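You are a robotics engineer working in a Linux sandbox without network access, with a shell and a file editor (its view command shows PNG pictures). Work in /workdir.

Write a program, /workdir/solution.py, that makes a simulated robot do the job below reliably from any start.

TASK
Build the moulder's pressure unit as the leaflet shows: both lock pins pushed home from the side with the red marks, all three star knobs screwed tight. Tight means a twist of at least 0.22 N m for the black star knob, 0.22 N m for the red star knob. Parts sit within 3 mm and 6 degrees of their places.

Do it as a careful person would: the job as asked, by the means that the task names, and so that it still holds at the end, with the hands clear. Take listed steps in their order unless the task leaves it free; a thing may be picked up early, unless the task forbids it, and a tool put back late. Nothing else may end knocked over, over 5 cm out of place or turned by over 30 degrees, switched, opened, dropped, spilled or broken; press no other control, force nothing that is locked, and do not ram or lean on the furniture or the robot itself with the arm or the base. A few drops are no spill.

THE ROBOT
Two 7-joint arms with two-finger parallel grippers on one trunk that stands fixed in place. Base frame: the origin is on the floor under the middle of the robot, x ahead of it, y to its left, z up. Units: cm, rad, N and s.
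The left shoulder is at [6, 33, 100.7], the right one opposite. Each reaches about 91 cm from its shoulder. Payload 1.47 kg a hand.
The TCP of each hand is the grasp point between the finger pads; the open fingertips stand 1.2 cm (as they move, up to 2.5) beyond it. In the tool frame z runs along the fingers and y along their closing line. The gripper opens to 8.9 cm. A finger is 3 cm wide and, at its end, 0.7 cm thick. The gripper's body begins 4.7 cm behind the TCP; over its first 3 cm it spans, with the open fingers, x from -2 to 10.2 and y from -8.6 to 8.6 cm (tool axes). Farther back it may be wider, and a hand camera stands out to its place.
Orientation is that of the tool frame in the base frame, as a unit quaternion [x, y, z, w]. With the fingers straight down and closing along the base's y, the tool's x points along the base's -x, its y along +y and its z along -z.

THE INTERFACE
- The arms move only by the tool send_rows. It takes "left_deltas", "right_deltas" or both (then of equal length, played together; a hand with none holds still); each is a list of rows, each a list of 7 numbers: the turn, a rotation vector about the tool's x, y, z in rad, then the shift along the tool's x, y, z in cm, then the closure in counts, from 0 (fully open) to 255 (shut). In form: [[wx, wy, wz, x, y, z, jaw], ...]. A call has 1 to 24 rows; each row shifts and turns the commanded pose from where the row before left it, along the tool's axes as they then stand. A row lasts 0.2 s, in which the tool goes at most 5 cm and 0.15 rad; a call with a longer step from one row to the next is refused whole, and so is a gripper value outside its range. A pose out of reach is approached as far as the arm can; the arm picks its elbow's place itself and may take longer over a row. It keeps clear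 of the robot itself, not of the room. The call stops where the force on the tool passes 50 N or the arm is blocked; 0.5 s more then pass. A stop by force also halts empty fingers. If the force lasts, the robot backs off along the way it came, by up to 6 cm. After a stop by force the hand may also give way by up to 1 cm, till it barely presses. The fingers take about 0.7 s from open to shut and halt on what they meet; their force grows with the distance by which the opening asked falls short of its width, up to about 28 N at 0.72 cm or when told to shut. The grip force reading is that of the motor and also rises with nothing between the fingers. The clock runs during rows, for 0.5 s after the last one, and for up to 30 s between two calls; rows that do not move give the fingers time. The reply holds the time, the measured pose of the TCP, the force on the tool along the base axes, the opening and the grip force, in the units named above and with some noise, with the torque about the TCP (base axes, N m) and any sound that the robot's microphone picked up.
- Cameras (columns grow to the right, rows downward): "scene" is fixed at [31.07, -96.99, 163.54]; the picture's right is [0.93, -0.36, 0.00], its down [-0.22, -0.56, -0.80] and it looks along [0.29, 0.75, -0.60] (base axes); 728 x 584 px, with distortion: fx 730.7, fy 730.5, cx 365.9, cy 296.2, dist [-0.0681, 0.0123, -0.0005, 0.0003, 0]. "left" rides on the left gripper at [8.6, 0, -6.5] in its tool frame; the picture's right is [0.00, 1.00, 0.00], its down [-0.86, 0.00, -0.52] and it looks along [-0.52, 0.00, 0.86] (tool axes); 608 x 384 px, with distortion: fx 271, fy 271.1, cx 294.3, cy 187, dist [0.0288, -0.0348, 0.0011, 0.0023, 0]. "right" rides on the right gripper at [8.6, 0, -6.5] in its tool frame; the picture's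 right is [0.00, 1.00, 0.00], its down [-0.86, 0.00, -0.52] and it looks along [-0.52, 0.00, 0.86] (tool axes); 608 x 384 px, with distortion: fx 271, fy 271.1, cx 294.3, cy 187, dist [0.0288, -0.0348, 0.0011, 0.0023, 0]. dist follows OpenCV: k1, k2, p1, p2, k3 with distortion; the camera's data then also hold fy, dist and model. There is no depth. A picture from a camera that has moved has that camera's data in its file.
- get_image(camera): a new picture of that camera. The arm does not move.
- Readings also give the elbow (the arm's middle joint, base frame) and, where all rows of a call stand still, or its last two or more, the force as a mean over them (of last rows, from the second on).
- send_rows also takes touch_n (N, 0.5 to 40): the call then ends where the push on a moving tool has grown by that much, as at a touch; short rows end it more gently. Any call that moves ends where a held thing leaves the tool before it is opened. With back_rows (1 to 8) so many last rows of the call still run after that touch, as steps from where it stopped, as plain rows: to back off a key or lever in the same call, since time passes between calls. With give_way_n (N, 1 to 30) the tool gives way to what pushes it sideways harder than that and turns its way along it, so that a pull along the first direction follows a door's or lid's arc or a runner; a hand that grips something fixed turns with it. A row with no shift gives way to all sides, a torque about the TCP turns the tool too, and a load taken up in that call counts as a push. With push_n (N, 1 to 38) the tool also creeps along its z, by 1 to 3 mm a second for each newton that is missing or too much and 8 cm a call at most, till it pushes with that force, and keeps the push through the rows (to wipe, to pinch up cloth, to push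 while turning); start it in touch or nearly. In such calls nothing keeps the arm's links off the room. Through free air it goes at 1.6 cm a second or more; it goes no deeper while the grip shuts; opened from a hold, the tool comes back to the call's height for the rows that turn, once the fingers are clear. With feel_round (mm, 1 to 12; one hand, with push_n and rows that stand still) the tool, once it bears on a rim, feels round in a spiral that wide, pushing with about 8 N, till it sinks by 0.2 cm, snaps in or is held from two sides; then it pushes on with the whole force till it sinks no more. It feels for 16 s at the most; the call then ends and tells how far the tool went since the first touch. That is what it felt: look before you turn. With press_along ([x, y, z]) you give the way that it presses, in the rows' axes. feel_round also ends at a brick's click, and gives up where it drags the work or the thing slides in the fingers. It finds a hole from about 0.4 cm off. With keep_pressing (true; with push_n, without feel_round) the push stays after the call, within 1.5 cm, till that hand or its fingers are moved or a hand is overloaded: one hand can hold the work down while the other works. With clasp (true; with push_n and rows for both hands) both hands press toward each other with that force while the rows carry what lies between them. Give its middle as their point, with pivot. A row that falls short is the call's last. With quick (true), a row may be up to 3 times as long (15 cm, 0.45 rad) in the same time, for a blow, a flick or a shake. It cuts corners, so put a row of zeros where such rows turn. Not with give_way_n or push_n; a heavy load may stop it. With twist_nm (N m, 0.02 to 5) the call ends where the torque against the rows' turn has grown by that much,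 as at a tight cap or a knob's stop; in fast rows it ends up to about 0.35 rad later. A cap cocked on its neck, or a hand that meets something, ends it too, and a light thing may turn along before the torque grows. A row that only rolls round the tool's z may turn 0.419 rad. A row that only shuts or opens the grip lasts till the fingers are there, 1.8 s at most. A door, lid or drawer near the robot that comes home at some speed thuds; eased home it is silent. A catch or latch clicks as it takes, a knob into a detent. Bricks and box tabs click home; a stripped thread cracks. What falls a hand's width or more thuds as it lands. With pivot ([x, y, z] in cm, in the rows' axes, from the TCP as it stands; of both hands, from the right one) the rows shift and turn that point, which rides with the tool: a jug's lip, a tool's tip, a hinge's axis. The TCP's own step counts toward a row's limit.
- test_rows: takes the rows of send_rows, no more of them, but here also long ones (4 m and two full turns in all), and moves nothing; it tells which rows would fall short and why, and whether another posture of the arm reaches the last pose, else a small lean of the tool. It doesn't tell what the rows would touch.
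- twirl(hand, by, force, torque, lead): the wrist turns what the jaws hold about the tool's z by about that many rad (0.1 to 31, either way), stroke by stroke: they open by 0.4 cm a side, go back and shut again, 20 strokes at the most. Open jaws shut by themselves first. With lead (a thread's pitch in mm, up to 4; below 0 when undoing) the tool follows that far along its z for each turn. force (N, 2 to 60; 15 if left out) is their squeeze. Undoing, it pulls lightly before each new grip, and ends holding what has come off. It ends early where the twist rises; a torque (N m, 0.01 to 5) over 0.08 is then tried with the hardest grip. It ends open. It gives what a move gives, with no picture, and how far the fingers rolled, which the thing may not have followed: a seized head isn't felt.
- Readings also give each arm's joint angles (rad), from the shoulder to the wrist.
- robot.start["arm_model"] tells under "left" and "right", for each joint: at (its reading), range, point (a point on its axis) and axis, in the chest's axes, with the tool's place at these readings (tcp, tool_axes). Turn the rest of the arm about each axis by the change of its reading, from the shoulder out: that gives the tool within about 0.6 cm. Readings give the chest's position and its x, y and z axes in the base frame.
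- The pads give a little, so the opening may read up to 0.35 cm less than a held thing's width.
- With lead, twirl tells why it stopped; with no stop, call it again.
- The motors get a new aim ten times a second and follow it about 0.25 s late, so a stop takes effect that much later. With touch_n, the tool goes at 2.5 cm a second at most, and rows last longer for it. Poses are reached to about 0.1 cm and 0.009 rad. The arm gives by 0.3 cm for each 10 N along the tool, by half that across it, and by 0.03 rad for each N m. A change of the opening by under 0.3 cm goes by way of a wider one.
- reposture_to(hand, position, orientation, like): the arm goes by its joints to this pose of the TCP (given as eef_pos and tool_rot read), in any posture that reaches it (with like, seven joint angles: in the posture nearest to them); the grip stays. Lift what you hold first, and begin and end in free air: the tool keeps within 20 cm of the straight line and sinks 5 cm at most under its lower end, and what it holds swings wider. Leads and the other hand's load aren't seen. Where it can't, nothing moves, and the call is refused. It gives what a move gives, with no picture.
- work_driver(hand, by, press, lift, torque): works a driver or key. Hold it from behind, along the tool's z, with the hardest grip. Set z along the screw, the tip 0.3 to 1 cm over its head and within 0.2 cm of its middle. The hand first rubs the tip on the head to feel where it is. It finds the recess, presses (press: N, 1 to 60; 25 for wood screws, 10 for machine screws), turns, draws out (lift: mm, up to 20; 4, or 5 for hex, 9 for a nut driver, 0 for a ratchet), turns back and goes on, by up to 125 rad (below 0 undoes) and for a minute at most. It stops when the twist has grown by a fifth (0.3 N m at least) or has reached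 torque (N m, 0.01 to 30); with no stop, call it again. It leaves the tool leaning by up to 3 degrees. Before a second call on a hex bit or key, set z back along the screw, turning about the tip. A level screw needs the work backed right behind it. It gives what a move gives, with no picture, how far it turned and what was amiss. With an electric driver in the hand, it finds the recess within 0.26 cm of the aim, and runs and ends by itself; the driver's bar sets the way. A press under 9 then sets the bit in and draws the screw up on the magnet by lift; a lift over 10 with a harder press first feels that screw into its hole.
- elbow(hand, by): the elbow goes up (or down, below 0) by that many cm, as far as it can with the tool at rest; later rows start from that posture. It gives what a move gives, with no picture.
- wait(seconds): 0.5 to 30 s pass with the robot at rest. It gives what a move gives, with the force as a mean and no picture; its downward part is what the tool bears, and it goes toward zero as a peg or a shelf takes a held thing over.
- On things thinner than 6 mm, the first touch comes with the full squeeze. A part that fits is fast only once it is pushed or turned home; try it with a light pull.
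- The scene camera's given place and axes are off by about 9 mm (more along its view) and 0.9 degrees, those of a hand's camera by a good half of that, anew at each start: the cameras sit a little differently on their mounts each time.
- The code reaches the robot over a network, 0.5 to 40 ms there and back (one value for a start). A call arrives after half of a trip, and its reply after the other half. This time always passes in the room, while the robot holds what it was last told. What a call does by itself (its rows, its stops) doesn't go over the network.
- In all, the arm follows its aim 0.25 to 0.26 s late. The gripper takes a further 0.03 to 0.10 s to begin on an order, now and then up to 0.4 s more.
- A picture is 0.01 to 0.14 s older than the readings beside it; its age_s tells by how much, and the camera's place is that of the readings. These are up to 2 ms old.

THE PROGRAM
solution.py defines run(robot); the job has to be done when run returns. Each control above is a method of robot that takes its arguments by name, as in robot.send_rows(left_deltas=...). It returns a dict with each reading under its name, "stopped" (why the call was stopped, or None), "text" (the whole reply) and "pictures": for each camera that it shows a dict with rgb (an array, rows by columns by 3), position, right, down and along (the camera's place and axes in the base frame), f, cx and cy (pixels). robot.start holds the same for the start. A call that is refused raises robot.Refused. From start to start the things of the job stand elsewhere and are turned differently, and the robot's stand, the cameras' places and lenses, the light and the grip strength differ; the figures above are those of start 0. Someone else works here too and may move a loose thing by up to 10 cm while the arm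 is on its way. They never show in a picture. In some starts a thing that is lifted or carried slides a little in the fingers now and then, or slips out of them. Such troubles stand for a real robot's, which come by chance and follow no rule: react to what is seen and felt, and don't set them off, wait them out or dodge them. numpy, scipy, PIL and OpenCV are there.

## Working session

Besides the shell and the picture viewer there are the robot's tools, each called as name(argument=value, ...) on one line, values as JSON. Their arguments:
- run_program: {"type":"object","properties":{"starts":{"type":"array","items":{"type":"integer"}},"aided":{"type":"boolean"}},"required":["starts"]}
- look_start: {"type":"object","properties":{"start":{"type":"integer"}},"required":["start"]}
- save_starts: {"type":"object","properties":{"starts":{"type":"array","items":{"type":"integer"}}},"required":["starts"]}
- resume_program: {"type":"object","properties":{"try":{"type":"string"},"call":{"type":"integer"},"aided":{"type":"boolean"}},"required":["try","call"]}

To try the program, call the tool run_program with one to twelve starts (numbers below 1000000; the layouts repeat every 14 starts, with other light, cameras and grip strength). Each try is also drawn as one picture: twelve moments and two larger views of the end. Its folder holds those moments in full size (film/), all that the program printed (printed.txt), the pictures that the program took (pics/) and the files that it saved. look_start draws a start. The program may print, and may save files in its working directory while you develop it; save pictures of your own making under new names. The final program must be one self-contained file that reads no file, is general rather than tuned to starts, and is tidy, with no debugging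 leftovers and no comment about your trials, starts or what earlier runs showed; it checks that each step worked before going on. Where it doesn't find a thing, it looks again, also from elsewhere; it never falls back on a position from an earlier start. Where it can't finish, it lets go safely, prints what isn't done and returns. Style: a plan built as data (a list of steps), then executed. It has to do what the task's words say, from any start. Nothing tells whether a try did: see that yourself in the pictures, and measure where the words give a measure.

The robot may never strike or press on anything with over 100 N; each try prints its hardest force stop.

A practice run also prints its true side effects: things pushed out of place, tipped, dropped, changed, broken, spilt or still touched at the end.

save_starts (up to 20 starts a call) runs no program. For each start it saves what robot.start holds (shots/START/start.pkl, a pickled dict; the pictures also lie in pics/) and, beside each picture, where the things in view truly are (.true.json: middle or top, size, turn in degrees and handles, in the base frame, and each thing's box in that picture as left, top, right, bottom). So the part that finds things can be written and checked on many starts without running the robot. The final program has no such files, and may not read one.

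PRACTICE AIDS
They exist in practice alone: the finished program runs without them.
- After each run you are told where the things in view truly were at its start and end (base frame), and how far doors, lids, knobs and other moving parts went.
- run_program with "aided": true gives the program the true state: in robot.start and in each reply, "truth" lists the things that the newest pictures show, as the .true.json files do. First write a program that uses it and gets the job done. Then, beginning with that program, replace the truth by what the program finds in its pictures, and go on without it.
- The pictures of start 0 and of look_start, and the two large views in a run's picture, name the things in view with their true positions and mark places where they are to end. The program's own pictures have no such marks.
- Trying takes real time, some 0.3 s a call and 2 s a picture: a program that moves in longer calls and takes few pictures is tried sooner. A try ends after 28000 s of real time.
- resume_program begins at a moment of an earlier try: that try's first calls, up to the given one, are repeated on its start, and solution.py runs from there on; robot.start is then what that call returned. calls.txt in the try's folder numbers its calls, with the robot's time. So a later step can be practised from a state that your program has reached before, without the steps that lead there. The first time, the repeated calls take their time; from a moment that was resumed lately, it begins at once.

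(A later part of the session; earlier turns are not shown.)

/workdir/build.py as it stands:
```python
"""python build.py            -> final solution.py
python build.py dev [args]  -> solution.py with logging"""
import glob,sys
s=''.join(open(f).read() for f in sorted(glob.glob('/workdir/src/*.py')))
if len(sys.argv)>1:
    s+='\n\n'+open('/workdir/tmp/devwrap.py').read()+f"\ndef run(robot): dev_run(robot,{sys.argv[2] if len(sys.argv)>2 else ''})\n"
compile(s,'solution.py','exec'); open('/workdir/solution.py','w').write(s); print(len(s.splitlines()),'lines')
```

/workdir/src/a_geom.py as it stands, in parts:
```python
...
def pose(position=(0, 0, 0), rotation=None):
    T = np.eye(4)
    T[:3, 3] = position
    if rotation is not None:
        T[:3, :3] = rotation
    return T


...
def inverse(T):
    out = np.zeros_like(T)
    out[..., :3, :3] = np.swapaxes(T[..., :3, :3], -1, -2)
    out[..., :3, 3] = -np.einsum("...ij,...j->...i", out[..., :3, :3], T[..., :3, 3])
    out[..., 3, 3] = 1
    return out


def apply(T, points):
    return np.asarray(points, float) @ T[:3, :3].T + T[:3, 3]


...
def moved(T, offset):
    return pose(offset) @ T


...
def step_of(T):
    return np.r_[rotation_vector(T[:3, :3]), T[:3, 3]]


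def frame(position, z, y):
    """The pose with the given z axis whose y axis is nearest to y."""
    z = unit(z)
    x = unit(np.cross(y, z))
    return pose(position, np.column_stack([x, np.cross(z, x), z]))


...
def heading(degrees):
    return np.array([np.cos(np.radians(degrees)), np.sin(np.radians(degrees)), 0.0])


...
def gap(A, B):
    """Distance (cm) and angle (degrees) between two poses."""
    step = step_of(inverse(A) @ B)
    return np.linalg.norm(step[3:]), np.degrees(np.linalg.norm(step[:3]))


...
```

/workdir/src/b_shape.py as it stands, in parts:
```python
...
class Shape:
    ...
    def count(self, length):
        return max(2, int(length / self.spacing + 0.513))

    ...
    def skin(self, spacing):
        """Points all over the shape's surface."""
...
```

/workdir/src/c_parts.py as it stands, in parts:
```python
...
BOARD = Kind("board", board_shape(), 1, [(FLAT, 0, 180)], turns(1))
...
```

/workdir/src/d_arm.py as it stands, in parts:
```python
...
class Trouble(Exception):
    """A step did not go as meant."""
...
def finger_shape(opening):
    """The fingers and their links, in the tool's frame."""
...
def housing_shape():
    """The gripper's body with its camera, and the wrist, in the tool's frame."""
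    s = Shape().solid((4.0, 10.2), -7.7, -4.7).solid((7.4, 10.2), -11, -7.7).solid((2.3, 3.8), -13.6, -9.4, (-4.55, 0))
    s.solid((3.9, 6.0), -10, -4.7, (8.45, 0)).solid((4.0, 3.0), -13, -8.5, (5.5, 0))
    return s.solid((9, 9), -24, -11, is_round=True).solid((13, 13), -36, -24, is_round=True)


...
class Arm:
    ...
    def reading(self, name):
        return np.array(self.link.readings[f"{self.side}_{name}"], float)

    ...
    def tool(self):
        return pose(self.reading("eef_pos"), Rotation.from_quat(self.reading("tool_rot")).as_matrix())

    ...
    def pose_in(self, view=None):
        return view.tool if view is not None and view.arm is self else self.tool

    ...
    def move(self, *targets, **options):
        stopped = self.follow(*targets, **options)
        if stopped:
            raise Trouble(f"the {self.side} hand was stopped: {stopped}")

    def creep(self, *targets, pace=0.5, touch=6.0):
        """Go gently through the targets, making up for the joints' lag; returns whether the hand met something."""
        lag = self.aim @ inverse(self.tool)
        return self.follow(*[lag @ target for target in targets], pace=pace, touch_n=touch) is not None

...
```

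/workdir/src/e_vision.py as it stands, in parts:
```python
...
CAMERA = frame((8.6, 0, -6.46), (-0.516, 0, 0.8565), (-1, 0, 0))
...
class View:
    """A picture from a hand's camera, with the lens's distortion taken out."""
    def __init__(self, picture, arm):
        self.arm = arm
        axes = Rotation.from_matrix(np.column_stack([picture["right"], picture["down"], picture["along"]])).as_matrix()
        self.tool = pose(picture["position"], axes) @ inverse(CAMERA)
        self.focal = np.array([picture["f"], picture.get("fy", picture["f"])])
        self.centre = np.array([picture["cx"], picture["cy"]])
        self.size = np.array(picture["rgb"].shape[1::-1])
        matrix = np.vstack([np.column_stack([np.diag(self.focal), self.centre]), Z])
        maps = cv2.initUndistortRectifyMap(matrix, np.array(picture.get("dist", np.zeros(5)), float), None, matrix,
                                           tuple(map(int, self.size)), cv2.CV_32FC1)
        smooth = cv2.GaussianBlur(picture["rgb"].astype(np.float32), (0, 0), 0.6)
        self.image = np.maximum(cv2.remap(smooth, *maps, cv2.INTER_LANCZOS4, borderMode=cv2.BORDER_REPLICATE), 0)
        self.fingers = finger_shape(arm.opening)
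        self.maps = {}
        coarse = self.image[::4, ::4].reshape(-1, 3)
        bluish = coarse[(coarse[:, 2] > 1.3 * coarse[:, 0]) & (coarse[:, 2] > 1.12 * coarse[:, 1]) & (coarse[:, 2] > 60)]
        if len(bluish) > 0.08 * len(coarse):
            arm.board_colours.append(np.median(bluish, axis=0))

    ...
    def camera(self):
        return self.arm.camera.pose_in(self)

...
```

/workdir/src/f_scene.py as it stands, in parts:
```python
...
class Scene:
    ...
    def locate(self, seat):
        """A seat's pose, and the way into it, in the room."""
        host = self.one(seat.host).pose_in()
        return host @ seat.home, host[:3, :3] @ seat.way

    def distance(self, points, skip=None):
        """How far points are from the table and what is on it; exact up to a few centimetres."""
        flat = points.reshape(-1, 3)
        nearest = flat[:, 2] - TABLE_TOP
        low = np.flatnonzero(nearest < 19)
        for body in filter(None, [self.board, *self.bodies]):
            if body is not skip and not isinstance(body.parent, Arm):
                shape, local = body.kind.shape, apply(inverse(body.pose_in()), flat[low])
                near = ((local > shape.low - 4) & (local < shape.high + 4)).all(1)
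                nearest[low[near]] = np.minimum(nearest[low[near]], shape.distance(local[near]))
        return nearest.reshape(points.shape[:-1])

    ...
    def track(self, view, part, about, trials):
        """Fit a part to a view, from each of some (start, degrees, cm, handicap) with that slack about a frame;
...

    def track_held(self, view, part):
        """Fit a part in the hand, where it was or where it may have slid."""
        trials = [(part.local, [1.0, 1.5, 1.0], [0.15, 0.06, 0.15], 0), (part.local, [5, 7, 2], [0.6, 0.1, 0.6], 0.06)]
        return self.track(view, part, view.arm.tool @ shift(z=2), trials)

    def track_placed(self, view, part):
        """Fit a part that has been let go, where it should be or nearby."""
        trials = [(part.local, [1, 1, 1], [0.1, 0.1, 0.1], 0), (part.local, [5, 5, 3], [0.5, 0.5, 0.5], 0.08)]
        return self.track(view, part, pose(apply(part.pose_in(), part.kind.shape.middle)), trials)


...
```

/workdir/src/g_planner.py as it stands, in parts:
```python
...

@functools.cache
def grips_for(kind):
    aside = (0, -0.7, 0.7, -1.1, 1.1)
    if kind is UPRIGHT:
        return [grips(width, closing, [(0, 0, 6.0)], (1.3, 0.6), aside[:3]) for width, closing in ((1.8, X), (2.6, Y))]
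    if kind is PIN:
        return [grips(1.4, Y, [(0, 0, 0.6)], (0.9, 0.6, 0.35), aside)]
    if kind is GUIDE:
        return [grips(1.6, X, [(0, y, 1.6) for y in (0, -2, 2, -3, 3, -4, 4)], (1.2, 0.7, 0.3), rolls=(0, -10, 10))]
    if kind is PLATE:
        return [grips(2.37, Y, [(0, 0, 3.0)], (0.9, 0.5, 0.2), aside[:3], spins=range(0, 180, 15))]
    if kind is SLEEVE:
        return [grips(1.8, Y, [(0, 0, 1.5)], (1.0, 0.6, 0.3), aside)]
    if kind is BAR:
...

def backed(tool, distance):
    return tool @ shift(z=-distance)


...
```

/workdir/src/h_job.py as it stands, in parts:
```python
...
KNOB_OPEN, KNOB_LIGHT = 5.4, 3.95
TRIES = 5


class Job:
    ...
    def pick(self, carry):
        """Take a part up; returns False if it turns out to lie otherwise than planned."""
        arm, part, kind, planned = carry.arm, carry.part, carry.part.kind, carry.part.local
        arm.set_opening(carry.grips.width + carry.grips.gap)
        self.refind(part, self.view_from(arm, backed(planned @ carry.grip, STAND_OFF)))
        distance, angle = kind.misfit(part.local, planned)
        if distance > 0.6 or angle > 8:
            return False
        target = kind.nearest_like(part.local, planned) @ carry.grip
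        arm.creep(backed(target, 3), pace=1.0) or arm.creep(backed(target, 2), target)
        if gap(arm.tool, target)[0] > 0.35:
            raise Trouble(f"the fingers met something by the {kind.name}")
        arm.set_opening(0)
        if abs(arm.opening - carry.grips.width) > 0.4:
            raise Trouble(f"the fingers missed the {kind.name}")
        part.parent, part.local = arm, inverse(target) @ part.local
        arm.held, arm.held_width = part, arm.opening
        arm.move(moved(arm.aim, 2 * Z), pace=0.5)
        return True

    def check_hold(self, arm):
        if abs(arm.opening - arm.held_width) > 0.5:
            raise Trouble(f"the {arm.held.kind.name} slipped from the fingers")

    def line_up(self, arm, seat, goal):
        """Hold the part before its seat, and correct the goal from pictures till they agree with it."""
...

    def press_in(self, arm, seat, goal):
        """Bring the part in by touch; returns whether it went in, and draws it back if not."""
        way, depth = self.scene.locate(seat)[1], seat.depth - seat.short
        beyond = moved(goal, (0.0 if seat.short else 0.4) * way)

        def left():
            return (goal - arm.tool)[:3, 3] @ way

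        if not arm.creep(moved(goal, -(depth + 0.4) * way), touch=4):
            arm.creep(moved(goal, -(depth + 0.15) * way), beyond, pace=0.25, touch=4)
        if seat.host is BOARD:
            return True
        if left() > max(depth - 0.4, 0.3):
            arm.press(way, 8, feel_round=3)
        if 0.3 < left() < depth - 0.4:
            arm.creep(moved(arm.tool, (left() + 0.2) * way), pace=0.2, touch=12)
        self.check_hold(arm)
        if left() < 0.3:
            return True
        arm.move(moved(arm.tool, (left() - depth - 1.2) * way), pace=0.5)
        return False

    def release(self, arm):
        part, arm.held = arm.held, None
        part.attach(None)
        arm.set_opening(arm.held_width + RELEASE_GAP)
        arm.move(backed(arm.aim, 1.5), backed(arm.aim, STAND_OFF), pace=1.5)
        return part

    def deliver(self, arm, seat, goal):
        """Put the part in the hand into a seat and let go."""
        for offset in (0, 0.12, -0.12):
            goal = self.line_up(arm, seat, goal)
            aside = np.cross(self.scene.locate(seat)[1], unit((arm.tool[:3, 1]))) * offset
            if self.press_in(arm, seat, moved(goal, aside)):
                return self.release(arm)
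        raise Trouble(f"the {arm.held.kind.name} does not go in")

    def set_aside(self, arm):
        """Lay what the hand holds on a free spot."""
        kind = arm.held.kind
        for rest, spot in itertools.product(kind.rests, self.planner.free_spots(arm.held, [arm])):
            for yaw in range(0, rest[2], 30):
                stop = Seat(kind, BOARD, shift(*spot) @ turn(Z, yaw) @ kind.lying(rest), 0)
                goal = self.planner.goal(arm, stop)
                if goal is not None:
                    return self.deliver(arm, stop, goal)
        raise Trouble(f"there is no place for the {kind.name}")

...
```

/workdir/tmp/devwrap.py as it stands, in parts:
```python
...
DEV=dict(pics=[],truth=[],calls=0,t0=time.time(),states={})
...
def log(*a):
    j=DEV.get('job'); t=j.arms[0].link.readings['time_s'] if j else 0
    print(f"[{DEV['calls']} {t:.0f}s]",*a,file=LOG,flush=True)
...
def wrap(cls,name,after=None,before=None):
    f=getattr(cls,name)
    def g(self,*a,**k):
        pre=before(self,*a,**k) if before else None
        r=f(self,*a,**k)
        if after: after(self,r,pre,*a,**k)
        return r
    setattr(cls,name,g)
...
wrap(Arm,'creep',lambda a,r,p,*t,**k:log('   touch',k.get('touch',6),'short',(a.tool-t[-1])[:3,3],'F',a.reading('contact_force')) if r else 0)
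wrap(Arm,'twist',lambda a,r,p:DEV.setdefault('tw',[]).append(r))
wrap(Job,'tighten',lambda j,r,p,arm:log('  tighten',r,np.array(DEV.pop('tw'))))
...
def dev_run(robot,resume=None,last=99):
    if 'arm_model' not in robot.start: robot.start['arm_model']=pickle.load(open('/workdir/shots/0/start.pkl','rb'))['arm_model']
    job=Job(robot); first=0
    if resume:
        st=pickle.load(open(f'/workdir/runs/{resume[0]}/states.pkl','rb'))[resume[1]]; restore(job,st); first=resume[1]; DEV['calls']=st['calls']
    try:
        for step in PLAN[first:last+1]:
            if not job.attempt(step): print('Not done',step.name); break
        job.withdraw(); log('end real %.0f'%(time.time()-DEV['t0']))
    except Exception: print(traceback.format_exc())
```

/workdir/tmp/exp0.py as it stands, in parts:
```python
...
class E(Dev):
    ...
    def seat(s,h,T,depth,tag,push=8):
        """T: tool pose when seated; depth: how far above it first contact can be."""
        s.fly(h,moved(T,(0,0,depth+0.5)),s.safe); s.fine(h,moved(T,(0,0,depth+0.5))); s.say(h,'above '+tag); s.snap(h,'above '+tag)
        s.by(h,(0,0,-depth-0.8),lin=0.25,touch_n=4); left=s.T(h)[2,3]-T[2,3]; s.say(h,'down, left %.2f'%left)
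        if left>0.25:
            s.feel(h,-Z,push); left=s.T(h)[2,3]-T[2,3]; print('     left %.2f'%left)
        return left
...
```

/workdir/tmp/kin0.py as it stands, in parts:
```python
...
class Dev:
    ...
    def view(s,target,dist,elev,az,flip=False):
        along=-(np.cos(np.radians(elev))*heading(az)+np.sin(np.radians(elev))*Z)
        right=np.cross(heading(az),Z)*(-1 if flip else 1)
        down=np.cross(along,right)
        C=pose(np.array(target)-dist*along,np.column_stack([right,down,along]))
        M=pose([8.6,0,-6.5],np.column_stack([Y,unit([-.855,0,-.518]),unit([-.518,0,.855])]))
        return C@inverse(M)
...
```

```bash
cd /workdir && cat > tmp/ed.py <<'EOF'
def sub(f,a,b,n=1):
    p='/workdir/'+(f if '/' in f else 'src/'+f+'.py'); s=open(p).read()
    assert s.count(a)>=1,(f,a[:60]); assert n==0 or s.count(a)==n,(f,a[:60],s.count(a)); open(p,'w').write(s.replace(a,b))
def between(f,a,z,b):
    """replace from a up to (not including) z"""
    p='/workdir/'+(f if '/' in f else 'src/'+f+'.py'); s=open(p).read(); i=s.index(a); k=s.index(z,i); open(p,'w').write(s[:i]+b+s[k:])
EOF
cat > tmp/e1.py <<'EOF'
exec(open('/workdir/tmp/ed.py').read())
sub('e_vision','self.tool = pose(picture["position"], axes) @ inverse(CAMERA)','self.tool = pose(arm.tool[:3, 3], axes @ CAMERA[:3, :3].T)')
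between('g_planner','@functools.cache\ndef hand_points','def backed','''@functools.cache
def hand_points(opening, corners_only=False):
    """Points on the hand, and the room that each should keep: the more, the farther from the fingertips, and most
    before the lens."""
    shapes = (finger_shape(opening), 0.6), (housing_shape(), 1.2)
    signs = np.array([[1, 1, 1], [1, -1, 1], [-1, 1, 1], [-1, -1, 1]])
    points = np.vstack([(s.centres[~s.round, None] + s.halves[~s.round, None] * signs).reshape(-1, 3) if corners_only
                        else s.skin(spacing) for s, spacing in shapes])
    wanted = np.interp(-points[:, 2], [-1, 0, 4.7, 12, 24], [0.45, 0.5, 1.2, 1.5, 3.0])
    return np.vstack([points, apply(CAMERA, 0.5 * Z)]), np.append(wanted, 6.0)


''')
sub('f_scene','near = ((local > shape.low - 4) & (local < shape.high + 4)).all(1)','near = ((local > shape.low - 5) & (local < shape.high + 5)).all(1)')
between('f_scene','    def track_held','    def track_placed','''    def track_held(self, view, part):
        """Fit a part in the hand, where it was or where it may have slid. A picture tells little of its distance."""
        sight = apply(part.pose_in(view), part.kind.shape.middle) - view.camera[:3, 3]
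        trials = [(part.local, [0.7, 0.7, 0.7], [0.15, 0.06, 0.03], 0), (part.local, [4, 7, 4], [0.6, 0.1, 0.15], 0.08)]
        return self.track(view, part, frame(apply(view.tool, 2 * Z), sight, view.tool[:3, 1]), trials)

''')
between('h_job','    def press_in','    def release','''    def press_in(self, arm, seat, goal):
        """Bring the part in by touch; returns whether it went in, and draws it back if not."""
        way, depth = self.scene.locate(seat)[1], seat.depth - seat.short
        beyond = 0.0 if seat.short else 0.4

        def left():
            return (goal - arm.tool)[:3, 3] @ way

        if not arm.creep(moved(goal, -(depth + 0.5) * way), touch=4):
            arm.creep(moved(goal, -(depth + 0.2) * way), moved(goal, beyond * way), pace=0.25, touch=4)
        if seat.host is not BOARD and left() > 0.2:
            arm.creep(moved(arm.tool, 0.6 * way), pace=0.1, touch=8)
            if 0.2 < left() < depth - 0.5:
                arm.creep(moved(arm.tool, (left() + beyond) * way), pace=0.2, touch=10)
        self.check_hold(arm)
        if seat.host is BOARD or left() < 0.3:
            return True
        arm.move(moved(arm.tool, (left() - depth - 1.2) * way), pace=0.5)
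        return False

''')
between('h_job','        for offset in (0, 0.12','    def set_aside','''        for ahead, aside in PECKS:
            goal = self.line_up(arm, seat, goal)
            across = frame((0, 0, 0), self.scene.locate(seat)[1], goal[:3, 1])
            if self.press_in(arm, seat, moved(goal, apply(across, (ahead, aside, 0)))):
                return self.release(arm)
        raise Trouble(f"the {arm.held.kind.name} does not go in")

''')
sub('h_job','TRIES = 5\n','TRIES = 5\nPECKS = [(0, 0), (0, 0), *(radius * heading(angle)[:2] for radius in (0.15, 0.3) for angle in (0, 180, 60, 240, 120, 300))]\n')
sub('h_job','''        part.parent, part.local = arm, inverse(target) @ part.local
''','''        slid = (inverse(arm.tool) @ target)[:3, 3] * [1, 0, 1]
        part.parent, part.local = arm, moved(inverse(target) @ part.local, slid)
''')
sub('tmp/devwrap.py',"wrap(Arm,'twist'","wrap(Arm,'creep',lambda a,r,p,*t,**k:DEV.update(creep=(t[-1],a.tool)))\nwrap(Arm,'set_opening',lambda a,r,p,o:log('   shut',a.opening,'before',step_of(inverse(DEV['creep'][0])@DEV['creep'][1])[3:],'after',step_of(inverse(DEV['creep'][0])@a.tool)*np.r_[[57]*3,1,1,1],'F',a.reading('contact_force')) if o==0 and gap(DEV['creep'][0],a.tool)[0]<1 else 0)\nwrap(Arm,'twist'")
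EOF
python tmp/e1.py && python build.py dev
```

```text
1884 lines
```

run_program(starts=[1,0,2,5,7,10], aided=true)

```text
start 1: the program ran to its end; ended at 461 s after 281 calls; force stops 0; side effects: pu bridge is still touched; picture: runs/016_start1/film.png
truly, at the start (base frame, cm): moulder bed middle [65.4, 4.5, 77.0], turned -90.0 degrees; side guide middle [76.9, 24.7, 76.1], turned 10.0 degrees; bridge upright middle [59.5, -14.5, 80.2], turned -90.0 degrees; lock pin middle [60.9, -27.0, 76.3], turned -90.0 degrees; nylon washer middle [80.5, -15.5, 75.9], turned -90.0 degrees; side guide middle [63.3, 51.4, 75.1], turned -119.0 degrees; bridge upright middle [59.5, -21.0, 80.2], turned -90.0 degrees; lock pin middle [60.9, -32.0, 76.3], turned -90.0 degrees; nylon washer middle [80.5, -22.0, 75.9], turned -90.0 degrees; pressure plate middle [63.5, 26.0, 79.2], turned -90.0 degrees; gap sleeve middle [83.4, -28.9, 76.1], turned -44.0 degrees; bridge bar middle [81.5, 4.5, 76.5], turned -90.0 degrees; black star knob middle [59.5, -40.3, 75.3], turned 138.0 degrees; black star knob middle [75.1, -28.9, 76.3], turned 120.0 degrees; red star knob middle [74.0, -15.7, 76.3], turned 90.0 degrees; blue parts board middle [69.5, 4.5, 75.2], turned -90.0 degrees
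truly, at the end (base frame, cm): moulder bed middle [65.4, 4.5, 77.0], turned -90.0 degrees; side guide middle [65.5, 10.6, 77.4], turned 90.0 degrees; bridge upright middle [65.5, -5.6, 81.6], turned -90.0 degrees; lock pin middle [65.2, 14.6, 77.6], turned -90.0 degrees; nylon washer middle [80.5, -15.5, 75.9], turned -90.0 degrees; side guide middle [65.6, -1.5, 77.4], turned -90.0 degrees; bridge upright middle [65.5, 14.5, 81.5], turned -90.0 degrees; lock pin middle [65.1, -5.6, 77.7], turned -91.0 degrees; nylon washer middle [80.5, -22.0, 75.9], turned -90.0 degrees; pressure plate middle [65.5, 4.6, 82.1], turned -90.0 degrees; gap sleeve middle [65.5, 4.6, 82.6], turned -14.0 degrees; bridge bar middle [65.9, 5.4, 87.8], turned -82.0 degrees; black star knob middle [59.5, -40.3, 75.3], turned 138.0 degrees; black star knob middle [75.1, -28.9, 76.3], turned 120.0 degrees; red star knob middle [74.0, -15.7, 76.3], turned 89.0 degrees; blue parts board middle [69.5, 4.5, 75.2], turned -90.0 degrees
put on side guide 1: the fingers missed the side guide
put on the bridge bar: the left hand met something on its way
put on the bridge bar: the left hand met something on its way
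put on the bridge bar: the left hand met something on its way
put on the bridge bar: the left hand met something on its way
put on the bridge bar: the left hand met something on its way
Not done put on the bridge bar
The left hand is not clear: there is no place for the bridge bar

start 0: the program ran to its end; ended at 968 s after 598 calls; force stops 0; side effects: none; picture: runs/016_start0/film.png
truly, at the start (base frame, cm): moulder bed middle [66.0, 7.4, 77.0], turned 83.0 degrees; side guide middle [76.3, 39.7, 76.1], turned -119.0 degrees; bridge upright middle [59.5, -9.5, 80.2], turned -90.0 degrees; lock pin middle [60.9, -22.0, 76.3], turned -90.0 degrees; nylon washer middle [80.5, -10.5, 75.9], turned -90.0 degrees; side guide middle [62.2, 49.3, 76.1], turned 162.0 degrees; bridge upright middle [59.5, -16.0, 80.2], turned -90.0 degrees; lock pin middle [60.9, -27.0, 76.3], turned -90.0 degrees; nylon washer middle [80.5, -17.0, 75.9], turned -90.0 degrees; pressure plate middle [60.8, 29.7, 79.2], turned 174.0 degrees; gap sleeve middle [54.9, -19.1, 76.1], turned -53.0 degrees; bridge bar middle [81.5, 9.5, 76.5], turned -90.0 degrees; black star knob middle [74.7, -14.8, 76.3], turned 132.0 degrees; black star knob middle [75.1, -36.8, 75.3], turned -119.0 degrees; red star knob middle [91.2, -28.1, 75.3], turned -123.0 degrees
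truly, at the end (base frame, cm): moulder bed middle [65.9, 7.4, 77.0], turned 83.0 degrees; side guide middle [66.5, 13.4, 77.4], turned -97.0 degrees; bridge upright middle [64.6, -2.5, 81.5], turned -98.0 degrees; lock pin middle [67.3, 17.3, 77.6], turned 83.0 degrees; nylon washer middle [67.0, 17.3, 85.0], turned -106.0 degrees; side guide middle [65.1, 1.5, 77.4], turned 82.0 degrees; bridge upright middle [67.0, 17.4, 81.5], turned -98.0 degrees; nylon washer middle [64.6, -2.5, 85.0], turned -67.0 degrees; pressure plate middle [65.9, 7.4, 82.1], turned 82.0 degrees; gap sleeve middle [65.9, 7.5, 82.7], turned -33.0 degrees; bridge bar middle [65.8, 7.4, 84.3], turned -97.0 degrees; black star knob middle [67.0, 17.4, 86.6], turned 112.0 degrees; black star knob middle [64.6, -2.5, 86.6], turned -109.0 degrees; red star knob middle [65.9, 7.4, 86.1], turned -127.0 degrees

start 2: the program ran to its end; ended at 429 s after 261 calls; force stops 0; side effects: pu bridge is still touched; picture: runs/016_start2/film.png
truly, at the start (base frame, cm): moulder bed middle [65.3, 6.5, 77.0], turned -65.0 degrees; side guide middle [61.3, 31.5, 76.1], turned 72.0 degrees; bridge upright middle [59.5, -14.5, 80.2], turned -90.0 degrees; lock pin middle [60.9, -27.0, 76.3], turned -90.0 degrees; nylon washer middle [80.5, -15.5, 75.9], turned -90.0 degrees; side guide middle [76.8, 35.1, 76.1], turned 171.0 degrees; bridge upright middle [59.5, -21.0, 80.2], turned -90.0 degrees; lock pin middle [60.9, -32.0, 76.3], turned -90.0 degrees; nylon washer middle [80.5, -22.0, 75.9], turned -90.0 degrees; pressure plate middle [59.9, 48.0, 78.9], turned 47.0 degrees; gap sleeve middle [54.0, -37.7, 75.1], turned 175.0 degrees; bridge bar middle [81.5, 4.5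, 76.5], turned -90.0 degrees; black star knob middle [71.6, -36.9, 75.7], turned -58.0 degrees; black star knob middle [69.5, -43.6, 75.3], turned -154.0 degrees; red star knob middle [74.2, -27.0, 76.3], turned 149.0 degrees; blue parts board middle [69.5, 4.5, 75.2], turned -90.0 degrees
truly, at the end (base frame, cm): moulder bed middle [65.3, 6.5, 77.0], turned -65.0 degrees; side guide middle [68.0, 1.0, 77.4], turned 115.0 degrees; bridge upright middle [69.7, -2.7, 81.6], turned -65.0 degrees; lock pin middle [69.3, -2.7, 77.7], turned -64.0 degrees; nylon washer middle [80.5, -15.5, 75.9], turned -90.0 degrees; side guide middle [62.8, 12.0, 77.4], turned 115.0 degrees; bridge upright middle [61.2, 15.6, 81.5], turned -65.0 degrees; lock pin middle [60.9, 15.5, 77.6], turned -65.0 degrees; nylon washer middle [80.5, -22.0, 75.9], turned -90.0 degrees; pressure plate middle [65.2, 6.6, 82.1], turned 115.0 degrees; gap sleeve middle [65.2, 6.5, 82.6], turned 154.0 degrees; bridge bar middle [65.6, 7.4, 87.8], turned -57.0 degrees; black star knob middle [71.6, -36.9, 75.7], turned -58.0 degrees; black star knob middle [69.5, -43.6, 75.3], turned -154.0 degrees; red star knob middle [74.2, -27.0, 76.3], turned 149.0 degrees; blue parts board middle [69.5, 4.5, 75.2], turned -90.0 degrees
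put on the bridge bar: the left hand met something on its way
put on the bridge bar: the left hand met something on its way
put on the bridge bar: the left hand met something on its way
put on the bridge bar: the left hand met something on its way
put on the bridge bar: the left hand met something on its way
Not done put on the bridge bar
The left hand is not clear: there is no place for the bridge bar

start 5: the program ran to its end; ended at 971 s after 621 calls; force stops 0; side effects: none; picture: runs/016_start5/film.png
truly, at the start (base frame, cm): moulder bed middle [65.5, 13.7, 77.0], turned 7.0 degrees; side guide middle [63.5, 59.4, 75.1], turned -47.0 degrees; bridge upright middle [59.5, -9.5, 80.2], turned -90.0 degrees; lock pin middle [60.9, -22.0, 76.3], turned -90.0 degrees; nylon washer middle [80.5, -10.5, 75.9], turned -90.0 degrees; side guide middle [78.2, 35.7, 76.1], turned 166.0 degrees; bridge upright middle [59.5, -16.0, 80.2], turned -90.0 degrees; lock pin middle [60.9, -27.0, 76.3], turned -90.0 degrees; nylon washer middle [80.5, -17.0, 75.9], turned -90.0 degrees; pressure plate middle [60.4, 36.8, 79.2], turned -175.0 degrees; gap sleeve middle [75.8, -14.9, 76.1], turned 38.0 degrees; bridge bar middle [81.5, 9.5, 76.5], turned -90.0 degrees; black star knob middle [73.6, -24.0, 76.3], turned -81.0 degrees; black star knob middle [57.2, -34.4, 75.3], turned -8.0 degrees; red star knob middle [64.0, -34.9, 75.3], turned -82.0 degrees; blue parts board middle [69.5, 9.5, 75.2], turned -90.0 degrees
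truly, at the end (base frame, cm): moulder bed middle [65.5, 13.8, 77.0], turned 7.0 degrees; side guide middle [71.5, 14.6, 77.4], turned -173.0 degrees; lock pin middle [75.5, 14.7, 77.6], turned 7.0 degrees; side guide middle [59.6, 13.1, 77.4], turned 7.0 degrees; bridge upright middle [75.4, 15.1, 81.5], turned 7.0 degrees; lock pin middle [55.6, 12.2, 77.6], turned 7.0 degrees; nylon washer middle [75.5, 15.1, 85.0], turned -83.0 degrees; pressure plate middle [65.5, 13.9, 82.1], turned -174.0 degrees; gap sleeve middle [65.6, 14.0, 82.7], turned 74.0 degrees; bridge bar middle [65.6, 13.8, 84.3], turned 8.0 degrees; black star knob middle [75.4, 15.1, 86.6], turned -60.0 degrees; black star knob middle [55.6, 12.6, 86.6], turned 44.0 degrees; red star knob middle [65.5, 13.9, 86.1], turned -71.0 degrees

start 7: the program ran to its end; ended at 1072 s after 637 calls; force stops 0; side effects: none; picture: runs/016_start7/film.png
truly, at the start (base frame, cm): moulder bed middle [65.1, 3.5, 77.0], turned -90.0 degrees; side guide middle [75.3, 27.9, 76.1], turned -147.0 degrees; bridge upright middle [59.3, -15.6, 80.2], turned -90.0 degrees; lock pin middle [60.8, -28.1, 76.3], turned -90.0 degrees; nylon washer middle [80.3, -16.4, 75.9], turned -90.0 degrees; side guide middle [74.6, 50.6, 75.1], turned 55.0 degrees; bridge upright middle [59.4, -22.1, 80.2], turned -90.0 degrees; lock pin middle [60.9, -33.1, 76.3], turned -90.0 degrees; nylon washer middle [80.4, -22.9, 75.9], turned -90.0 degrees; pressure plate middle [56.7, 26.0, 79.2], turned 83.0 degrees; gap sleeve middle [69.2, -26.6, 76.1], turned 160.0 degrees; bridge bar middle [81.2, 3.6, 76.5], turned -90.0 degrees; black star knob middle [70.3, -15.5, 76.3], turned -90.0 degrees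; black star knob middle [91.9, -18.5, 75.3], turned -146.0 degrees; red star knob middle [76.7, -32.9, 76.3], turned -129.0 degrees; blue parts board middle [69.2, 3.5, 75.2], turned -90.0 degrees
truly, at the end (base frame, cm): moulder bed middle [65.1, 3.5, 77.0], turned -90.0 degrees; side guide middle [65.2, 9.5, 77.4], turned -90.0 degrees; bridge upright middle [65.2, -6.5, 81.5], turned -91.0 degrees; lock pin middle [64.8, 13.5, 77.6], turned -89.0 degrees; nylon washer middle [65.2, -6.5, 85.0], turned -71.0 degrees; side guide middle [65.3, -2.5, 77.4], turned 90.0 degrees; bridge upright middle [65.1, 13.5, 81.5], turned -91.0 degrees; lock pin middle [64.9, -6.5, 77.6], turned -90.0 degrees; nylon washer middle [65.1, 13.5, 85.0], turned -63.0 degrees; pressure plate middle [65.1, 3.4, 82.1], turned 89.0 degrees; gap sleeve middle [65.2, 3.4, 82.7], turned 145.0 degrees; bridge bar middle [65.1, 3.4, 84.3], turned -89.0 degrees; black star knob middle [65.2, -6.5, 86.6], turned -126.0 degrees; black star knob middle [65.1, 13.5, 86.6], turned 167.0 degrees; red star knob middle [65.1, 3.4, 86.1], turned -138.0 degrees
put on the gap sleeve: the fingers missed the gap sleeve

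start 10: the program ran to its end; ended at 500 s after 320 calls; force stops 0; side effects: pu bridge is still touched; picture: runs/016_start10/film.png
truly, at the start (base frame, cm): moulder bed middle [70.4, 10.9, 77.0], turned -91.0 degrees; side guide middle [54.5, 35.6, 76.1], turned 171.0 degrees; bridge upright middle [59.5, -4.5, 80.2], turned -90.0 degrees; lock pin middle [60.9, -17.0, 76.3], turned -90.0 degrees; nylon washer middle [80.5, -5.5, 75.9], turned -90.0 degrees; side guide middle [59.2, 54.7, 76.1], turned 30.0 degrees; bridge upright middle [59.5, -11.0, 80.2], turned -90.0 degrees; lock pin middle [60.9, -22.0, 76.3], turned -90.0 degrees; nylon washer middle [80.5, -12.0, 75.9], turned -90.0 degrees; pressure plate middle [68.7, 32.5, 79.2], turned 103.0 degrees; gap sleeve middle [84.7, -0.2, 76.1], turned 106.0 degrees; bridge bar middle [81.5, 14.5, 76.5], turned -90.0 degrees; black star knob middle [53.1, -24.8, 76.3], turned 114.0 degrees; black star knob middle [56.5, 7.1, 76.3], turned -44.0 degrees; red star knob middle [72.5, -26.7, 75.7], turned 70.0 degrees
truly, at the end (base frame, cm): moulder bed middle [70.4, 10.9, 77.0], turned -91.0 degrees; side guide middle [70.6, 16.9, 77.4], turned 88.0 degrees; bridge upright middle [70.8, 20.9, 81.5], turned -91.0 degrees; lock pin middle [70.4, 20.9, 77.6], turned -91.0 degrees; side guide middle [70.3, 4.9, 77.4], turned 88.0 degrees; nylon washer middle [80.5, -12.0, 75.9], turned -90.0 degrees; pressure plate middle [70.1, 11.0, 82.1], turned 88.0 degrees; gap sleeve middle [70.2, 11.0, 82.6], turned 103.0 degrees; bridge bar middle [71.1, 11.8, 87.7], turned -84.0 degrees; black star knob middle [53.1, -24.8, 76.3], turned 114.0 degrees; red star knob middle [72.5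, -26.7, 75.7], turned 70.0 degrees; blue parts board middle [69.5, 14.5, 75.2], turned -90.0 degrees; pressure unit leaflet middle [101.0, 11.6, 87.3], turned -98.0 degrees
look over the table: reposture_to was refused: it found no way there; nothing moved
look over the table: reposture_to was refused: it found no way there; nothing moved
put on the bridge bar: the left hand met something on its way
put on the bridge bar: the left hand met something on its way
put on the bridge bar: the left hand met something on its way
put on the bridge bar: the left hand met something on its way
put on the bridge bar: the left hand met something on its way
Not done put on the bridge bar
The left hand is not clear: there is no place for the bridge bar
```

```bash
cd /workdir
sed -n '/== 7 /,$p' runs/016_start0/log.txt | cut -c1-210; echo; sed -n '/== 9 /,$p' runs/016_start1/log.txt | cut -c1-210 | head -20
```

```text
[197 322s] == 7 lay in the pressure plate real 473
[197 322s]  pick pressure plate left 0.4 at [60.84 29.7  74.99] (10,0 h43) (10,0 h-29)
[202 330s]   search pressure plate #36 0.93 (array([60.79, 29.76, 74.99]), 'err[ 0.07  0.06 -0.01] t0/0 y0.2')
[205 334s]    shut 2.34 before [ 0.06 -0.12  0.09] after [-0.37  0.38  0.19  0.03 -0.12  0.09] F [0.1 0.  0.8]
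[206 336s]   picked 2.34
[211 352s]   unit #37 0.77 moved [-0.03 -0.02 -0.03  0.02] err[-0.06  0.04 -0.02] t0/0 y0.1
[211 352s]   held #37 0.90 d[ 0.01 -0.04  0.01] r[ 0.4 -0.5 -0.2] err[ 0.1   0.03 -0.04] t0/0 y0.2 open 2.34
[213 355s]    touch 4 short [-0.03  0.06  0.42] F [ 0.5 -0.3 -2.7]
[213 355s]   press_in True off [-0.03  0.06  0.02] F [ 0.5 -0.3 -2.7] M [-0.01 -0.05  0.  ]
[217 359s]   unit #38 0.74 moved [ 0.06  0.01 -0.01  0.01] err[-0.06  0.05 -0.02] t0/0 y0.1
[217 359s]   placed #38 0.83 d[0.05 0.02 0.01] r[ 0.1 -0.  -0. ] err[ 0.03 -0.   -0.  ] t0/0 y0.1
[217 359s] == 8 put on the gap sleeve real 530
[217 359s]  pick gap sleeve right 0.2 at [ 54.87 -19.08  75.04] (20,-0 h-1) (20,0 h4)
[224 372s]   search gap sleeve #39 0.84 (array([ 54.67, -19.05,  75.02]), 'err[-0.02 -0.06  0.06] t0/0')
[227 377s]    shut 1.77 before [ 0.01 -0.11  0.03] after [-0.05  0.15  0.04  0.01 -0.11  0.03] F [-0.4 -0.9 -0.5]
[228 379s]   picked 1.77
[233 388s]   unit #40 0.84 moved [ 0.   -0.04  0.05 -0.  ] err[-0.11  0.01 -0.02] t0/0 y0.1
[233 388s]   held #40 0.83 d[-0.01  0.01 -0.01] r[ 0.1 -0.   0. ] err[-0.05 -0.05  0.05] t0/0 open 1.77
[235 395s]    touch 4 short [ 0.08 -0.01  0.5 ] F [-0.2 -0.3  0.5]
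[235 395s]   press_in True off [ 0.08 -0.01  0.1 ] F [-0.2 -0.3  0.5] M [-0.01 -0.01 -0.01]
[239 398s]   unit #41 0.83 moved [ 0.11 -0.02 -0.02  0.01] err[-0.1  -0.01 -0.01] t0/0 y0.2
[239 398s]   placed #41 0.87 d[ 0.05  0.06 -0.02] r[ 3.  -3.7 -0. ] err[ 0.01 -0.15 -0.05] t5/0
[239 398s] == 9 put on the bridge bar real 591
[239 398s]  pick bridge bar left 2.5 at [81.54  9.5  76.02] (29,-13 h-73) (29,-12 h-74)
[245 410s]   search bridge bar #42 0.96 (array([81.46,  9.5 , 76.04]), 'err[0.05 0.01 0.04] t2/0 y-0.2')
[248 414s]    shut 3.31 before [-0.03 -0.09 -0.12] after [ 0.12  0.22 -0.06 -0.05 -0.08 -0.13] F [0.4 1.  0.5]
[249 416s]   picked 3.31
[254 422s]   unit #43 0.75 moved [-0.08  0.06 -0.04  0.03] err[-0.06  0.04  0.02] t0/0 y0.1
[254 422s]   held #43 0.66 d[0.01 0.01 0.  ] r[ 0.2 -0.6 -0.2] err[-0.04 -0.    0.01] t0/2 y0.4 open 3.31
[256 427s]    touch 4 short [0.04 0.07 0.46] F [-0.9  0.5  0.3]
[256 427s]   press_in True off [0.04 0.07 0.06] F [-0.9  0.5  0.3] M [ 0.01 -0.04  0.  ]
[260 431s]   unit #44 0.69 moved [ 0.05  0.02  0.04 -0.01] err[-0.09  0.07  0.01] t0/0 y0.2
[260 431s]   placed #44 0.67 d[ 0.   -0.   -0.03] r[-0.8 -0.5  0.1] err[ 0.01 -0.03 -0.02] t1/0 y0.2
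[260 431s] == 10 put on washer 1 real 638
[260 431s]  pick washer right 0.7 at [ 80.52 -17.    75.73] (20,0 h-12) (20,0 h-4)
[266 444s]   search washer #45 0.93 (array([ 80.35, -17.02,  75.78]), 'err[ 0.05 -0.01  0.13] t0/0')
[269 449s]    shut 2.61 before [0.02 0.07 0.07] after [-0.11  0.04  0.11  0.    0.07  0.1 ] F [0.6 0.4 0.5]
[270 451s]   picked 2.61
[275 457s]   unit #46 0.83 moved [-0.05 -0.05  0.02 -0.02] err[-0.12  0.02 -0.02] t0/0 y0.2
[275 457s]   held #46 0.80 d[-0.04  0.01 -0.03] r[0.  0.2 0. ] err[-0.03 -0.02  0.11] t0/1 open 2.61
[277 461s]   press_in True off [-0.07 -0.06 -0.03] F [ 1.2 -0.2  0.1] M [0.   0.01 0.02]
[281 465s]   unit #47 0.84 moved [-0.1   0.02 -0.05  0.01] err[-0.07  0.04 -0.01] t0/0 y0.1
[281 465s]   placed #47 0.88 d[ 0.05 -0.03  0.06] r[-0.2 -0.1  0. ] err[ 0.04 -0.03  0.09] t0/0
[281 465s] == 11 put on washer 2 real 683
[281 465s]  pick washer right 1.1 at [ 80.53 -10.5   75.72] (30,0 h28) (30,0 h-2)
[286 474s]   search washer #48 0.99 (array([ 80.33, -10.55,  75.74]), 'err[ 0.03 -0.05  0.09] t0/0')
[289 479s]    shut 2.5 before [ 0.15 -0.01  0.01] after [-0.17  0.14 -0.12  0.12 -0.03  0.04] F [-0.3  0.2 -0.2]
[290 480s]   picked 2.5
[295 486s]   unit #49 0.88 moved [ 0.03 -0.05  0.01  0.03] err[-0.09 -0.01  0.02] t0/0 y0.1
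[295 486s]   held #49 0.72 d[-0.01  0.01 -0.  ] r[-0.   0.1 -0. ] err[ 0.03 -0.07  0.09] t0/0 open 2.5
[297 490s]    touch 4 short [0.06 0.09 1.41] F [-0.1 -0.8  0.4]
[299 493s]   press_in True off [ 0.07  0.05 -0.06] F [-0.8 -1.7  0.6] M [-0.01  0.02 -0.01]
[303 497s]   unit #50 0.84 moved [ 0.06  0.02 -0.01  0.  ] err[-0.08  0.01  0.02] t0/0 y0.1
[303 497s]   placed #50 0.96 d[ 0.01 -0.09 -0.  ] r[ 0. -0.  0.] err[-0.05 -0.02  0.07] t0/0
[303 497s] == 12 screw on black star knob 1 real 737
[303 497s]  pick black star knob right 0.0 at [ 75.02 -36.78  74.06] (19,-0 h-14) (20,0 h-4)
[308 508s]   search black star knob #51 0.99 (array([ 75.03, -36.79,  73.97]), 'err[ 0.01 -0.01  0.04] t0/0')
[311 514s]    shut 4.14 before [-0.11 -0.02  0.03] after [-0.19  0.16  0.03 -0.12 -0.02  0.03] F [ 0.3 -0.6 -0.7]
[312 515s]   picked 4.14
[317 520s]   unit #52 0.82 moved [-0.09  0.03  0.   -0.05] err[-0.08  0.04 -0.03] t0/0 y0.1
[317 520s]   held #52 0.77 d[-0.05 -0.06 -0.03] r[0.3 0.5 0.1] err[ 0.    0.06 -0.05] t1/1 open 4.14
[319 525s]    touch 4 short [ 0.05 -0.05  0.41] F [ 0.1  0.5 -0.2]
[319 525s]   press_in True off [ 0.05 -0.05  0.01] F [ 0.1  0.5 -0.2] M [-0.02  0.01  0.  ]
[323 528s]   unit #53 0.83 moved [ 0.06  0.01 -0.01  0.01] err[-0.07  0.05 -0.02] t0/0 y0.1
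[323 528s]   placed #53 0.86 d[ 0.03 -0.08 -0.05] r[-0.1  0.2  0. ] err[-0.06  0.09 -0.06] t0/0
[327 537s]   unit #54 0.72 moved [ 0.02  0.01 -0.01  0.06] err[-0.06  0.05  0.04] t0/0 y0.1
[366 608s]    stop: stopped in row 5 (right hand): the torque grew by the amount asked; the commanded pose is now the measured one
[369 611s]   run_down right (0,0 h149) calls 40
[371 614s]    shut 4.16 before [ 0.01 -0.09  0.08] after [ 0.11 -0.   -0.08 -0.05 -0.06  0.8 ] F [ 0.6 -0.1  0.4]
[386 631s]   tighten True [0.01 0.1  0.14 0.24 0.29 0.24 0.26 0.39]
[389 634s]   unit #55 0.69 moved [ 0.04 -0.02  0.   -0.01] err[-0.06  0.03  0.03] t0/0 y0.2
[389 634s]   placed #55 0.81 d[-0.02  0.06 -0.03] r[-0.4  0.   0. ] err[ 0.13 -0.09  0.06] t0/0
[389 634s] == 13 screw on black star knob 2 real 1064
[389 634s]  pick black star knob right 0.2 at [ 74.7  -14.83  75.04] (29,0 h15) (30,0 h-1)
[394 648s]   search black star knob #56 1.01 (array([ 74.52, -14.81,  74.95]), 'err[0.1  0.02 0.03] t0/0')
[397 654s]    shut 4.15 before [-0.02 -0.15  0.15] after [ 0.05 -0.02  0.02  0.04 -0.12  0.19] F [0.3 0.2 0. ]
[398 655s]   picked 4.15
[403 661s]   unit #57 0.86 moved [ 0.06 -0.04  0.05 -0.03] err[-0.11  0.   -0.  ] t0/0 y0.2
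[403 661s]   held #57 0.79 d[-0.04 -0.07 -0.01] r[0.1 0.5 0. ] err[-0.07  0.09 -0.02] t1/0 open 4.15
[405 666s]    touch 4 short [-0.07  0.05  0.34] F [-0.5 -0.3  0. ]
[405 666s]   press_in True off [-0.07  0.05 -0.06] F [-0.5 -0.3  0. ] M [0.03 0.   0.03]
[409 669s]   unit #58 0.87 moved [ 0.09 -0.02 -0.01 -0.01] err[-0.1  -0.02 -0.01] t0/0 y0.3
[409 669s]   placed #58 0.90 d[ 0.03 -0.05 -0.05] r[ 0.5  0.4 -0. ] err[-0.1  -0.02 -0.05] t1/0
[414 679s]   unit #59 0.71 moved [-0.16  0.   -0.02 -0.02] err[-0.08 -0.02 -0.03] t0/0 y0.1
[453 749s]    stop: stopped in row 6 (left hand): the torque grew by the amount asked; the commanded pose is now the measured one
[456 752s]   run_down left (0,0 h149) calls 40
[458 754s]    shut 4.2 before [ 0.01 -0.07  0.11] after [-0.19 -0.17 -0.07 -0.03  0.    0.65] F [-1.2  0.2  0.2]
[485 782s]   tighten True [0.01 0.08 0.07 0.13 0.22 0.22 0.28 0.31 0.29 0.29 0.24 0.22 0.31 0.34]
[488 785s]   unit #60 0.76 moved [ 0.19  0.03 -0.01  0.02] err[-0.06  0.01 -0.01] t0/0 y0.3
[488 785s]   placed #60 0.80 d[ 0.01  0.01 -0.05] r[-0.2  0.8  0. ] err[ 0.02 -0.05 -0.02] t1/0
[488 785s] == 14 screw on the red star knob real 1384
[488 785s]  pick red star knob right 1.4 at [ 91.24 -28.09  74.1 ] (39,-0 h6) (40,0 h4)
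[494 796s]   search red star knob #61 0.99 (array([ 91.14, -28.08,  74.04]), 'err[ 0.04 -0.02  0.11] t1/0')
[497 802s]    shut 4.14 before [0.04 0.01 0.03] after [ 0.22 -0.03 -0.32 -0.02 -0.05  0.05] F [ 0.2 -0.3  0.1]
[498 803s]   picked 4.14
[503 810s]   unit #62 0.84 moved [-0.05 -0.01  0.04  0.  ] err[-0.1 -0.  -0. ] t0/0 y0.2
[503 810s]   held #62 0.87 d[-0.01  0.   -0.  ] r[0.2 0.5 0.1] err[ 0.06 -0.02  0.07] t0/1 open 4.14
[505 815s]    touch 4 short [0.06 0.02 0.42] F [ 0.8 -0.2  1. ]
[505 815s]   press_in True off [0.06 0.02 0.02] F [ 0.8 -0.2  1. ] M [-0.04 -0.04 -0.02]
[509 819s]   unit #63 0.80 moved [-0.01  0.02  0.   -0.02] err[-0.1   0.01 -0.03] t0/0 y0.2
[509 819s]   placed #63 0.87 d[-0.05 -0.02  0.03] r[-0.1 -0.4  0. ] err[-0.02  0.02 -0.02] t0/0
[513 829s]   unit #64 0.69 moved [ 0.04  0.01 -0.03 -0.01] err[-0.07  0.02 -0.03] t0/0 y0.2
[552 899s]    stop: stopped in row 6 (left hand): the torque grew by the amount asked; the commanded pose is now the measured one
[555 902s]   run_down left (0,0 h149) calls 40
[557 905s]    shut 4.16 before [ 0.02  0.01 -0.04] after [-0.1   0.05 -0.07  0.01 -0.01  0.71] F [ 0.1 -0.1  1. ]
[570 919s]   tighten True [-0.01  0.07  0.15  0.11  0.19  0.3   0.37]
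[573 921s]   unit #65 0.62 moved [-0.07  0.01  0.01  0.04] err[-0.08  0.03  0.01] t0/0 y0.2
[573 921s]   placed #65 0.85 d[-0.    0.12  0.04] r[-0.1  0.2  0. ] err[ 0.01 -0.05  0.06] t0/0
[573 921s] == 15 press home lock pin 1 real 1674
[578 934s]   unit #66 0.65 moved [ 0.13  0.02 -0.02  0.05] err[-0.05  0.05  0.07] t0/0 y0.3
[581 940s]    touch 8 short [0.54 0.09 0.15] F [ 0.7  1.  -0.5]
[584 943s]   unit #67 0.69 moved [-0.05  0.04 -0.08  0.02] err[0.03 0.08 0.09] t0/0 y0.2
[584 943s]   placed #67 0.90 d[-0.02 -0.03 -0.03] r[ 0.1 -0.  -0.1] err[0.17 0.04 0.11] t90/90
[584 943s] == 16 press home lock pin 2 real 1709
[591 955s]   unit #68 0.69 moved [-0.18 -0.08  0.16 -0.01] err[-0.11  0.02  0.08] t0/0 y0.0
[594 962s]    touch 8 short [ 0.6  -0.17  0.11] F [ 0.4 -0.7  1. ]
[597 964s]   unit #69 0.70 moved [-0.09  0.03 -0.03 -0.02] err[-0.07  0.04  0.06] t0/0 y-0.0
[597 964s]   placed #69 0.89 d[-0.02  0.   -0.03] r[ 0.2 -0.  -0. ] err[0.02 0.05 0.07] t90/90
[598 968s] end real 1749

[264 434s] == 9 put on the bridge bar real 630
[264 434s]  pick bridge bar left 3.3 at [81.53  4.52 75.99] (29,-13 h-72) (29,-12 h-68)
[270 446s]   search bridge bar #46 0.97 (array([81.53,  4.48, 75.98]), 'err[ 0.03 -0.02 -0.02] t1/0 y0.1')
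[273 450s]    shut 3.32 before [ 0.16 -0.05  0.01] after [-0.01 -0.15  0.04  0.17  0.01  0.  ] F [0.9 0.3 0.8]
[274 452s]   picked 3.32
[277 457s]    touch 6 short [-0.    0.03  1.68] F [ 0.1 -0.6 -1. ]
[277 457s] !! put on the bridge bar: the left hand met something on its way
[278 458s]    touch 6 short [0.05 0.19 1.59] F [0.3 0.5 0.4]
[278 458s] !! put on the bridge bar: the left hand met something on its way
[279 459s]    touch 6 short [-0.08  0.16  1.55] F [ 0.3 -0.1  1.1]
[279 459s] !! put on the bridge bar: the left hand met something on its way
[280 460s]    touch 6 short [-0.04  0.16  1.54] F [-1.   0.   0.3]
[280 460s] !! put on the bridge bar: the left hand met something on its way
[281 461s]    touch 6 short [-0.06  0.15  1.54] F [-0.2 -0.3  0.5]
[281 461s] !! put on the bridge bar: the left hand met something on its way
[281 461s] !! Not done put on the bridge bar
[281 461s] !! The left hand is not clear: there is no place for the bridge bar
[281 461s] end real 674
```

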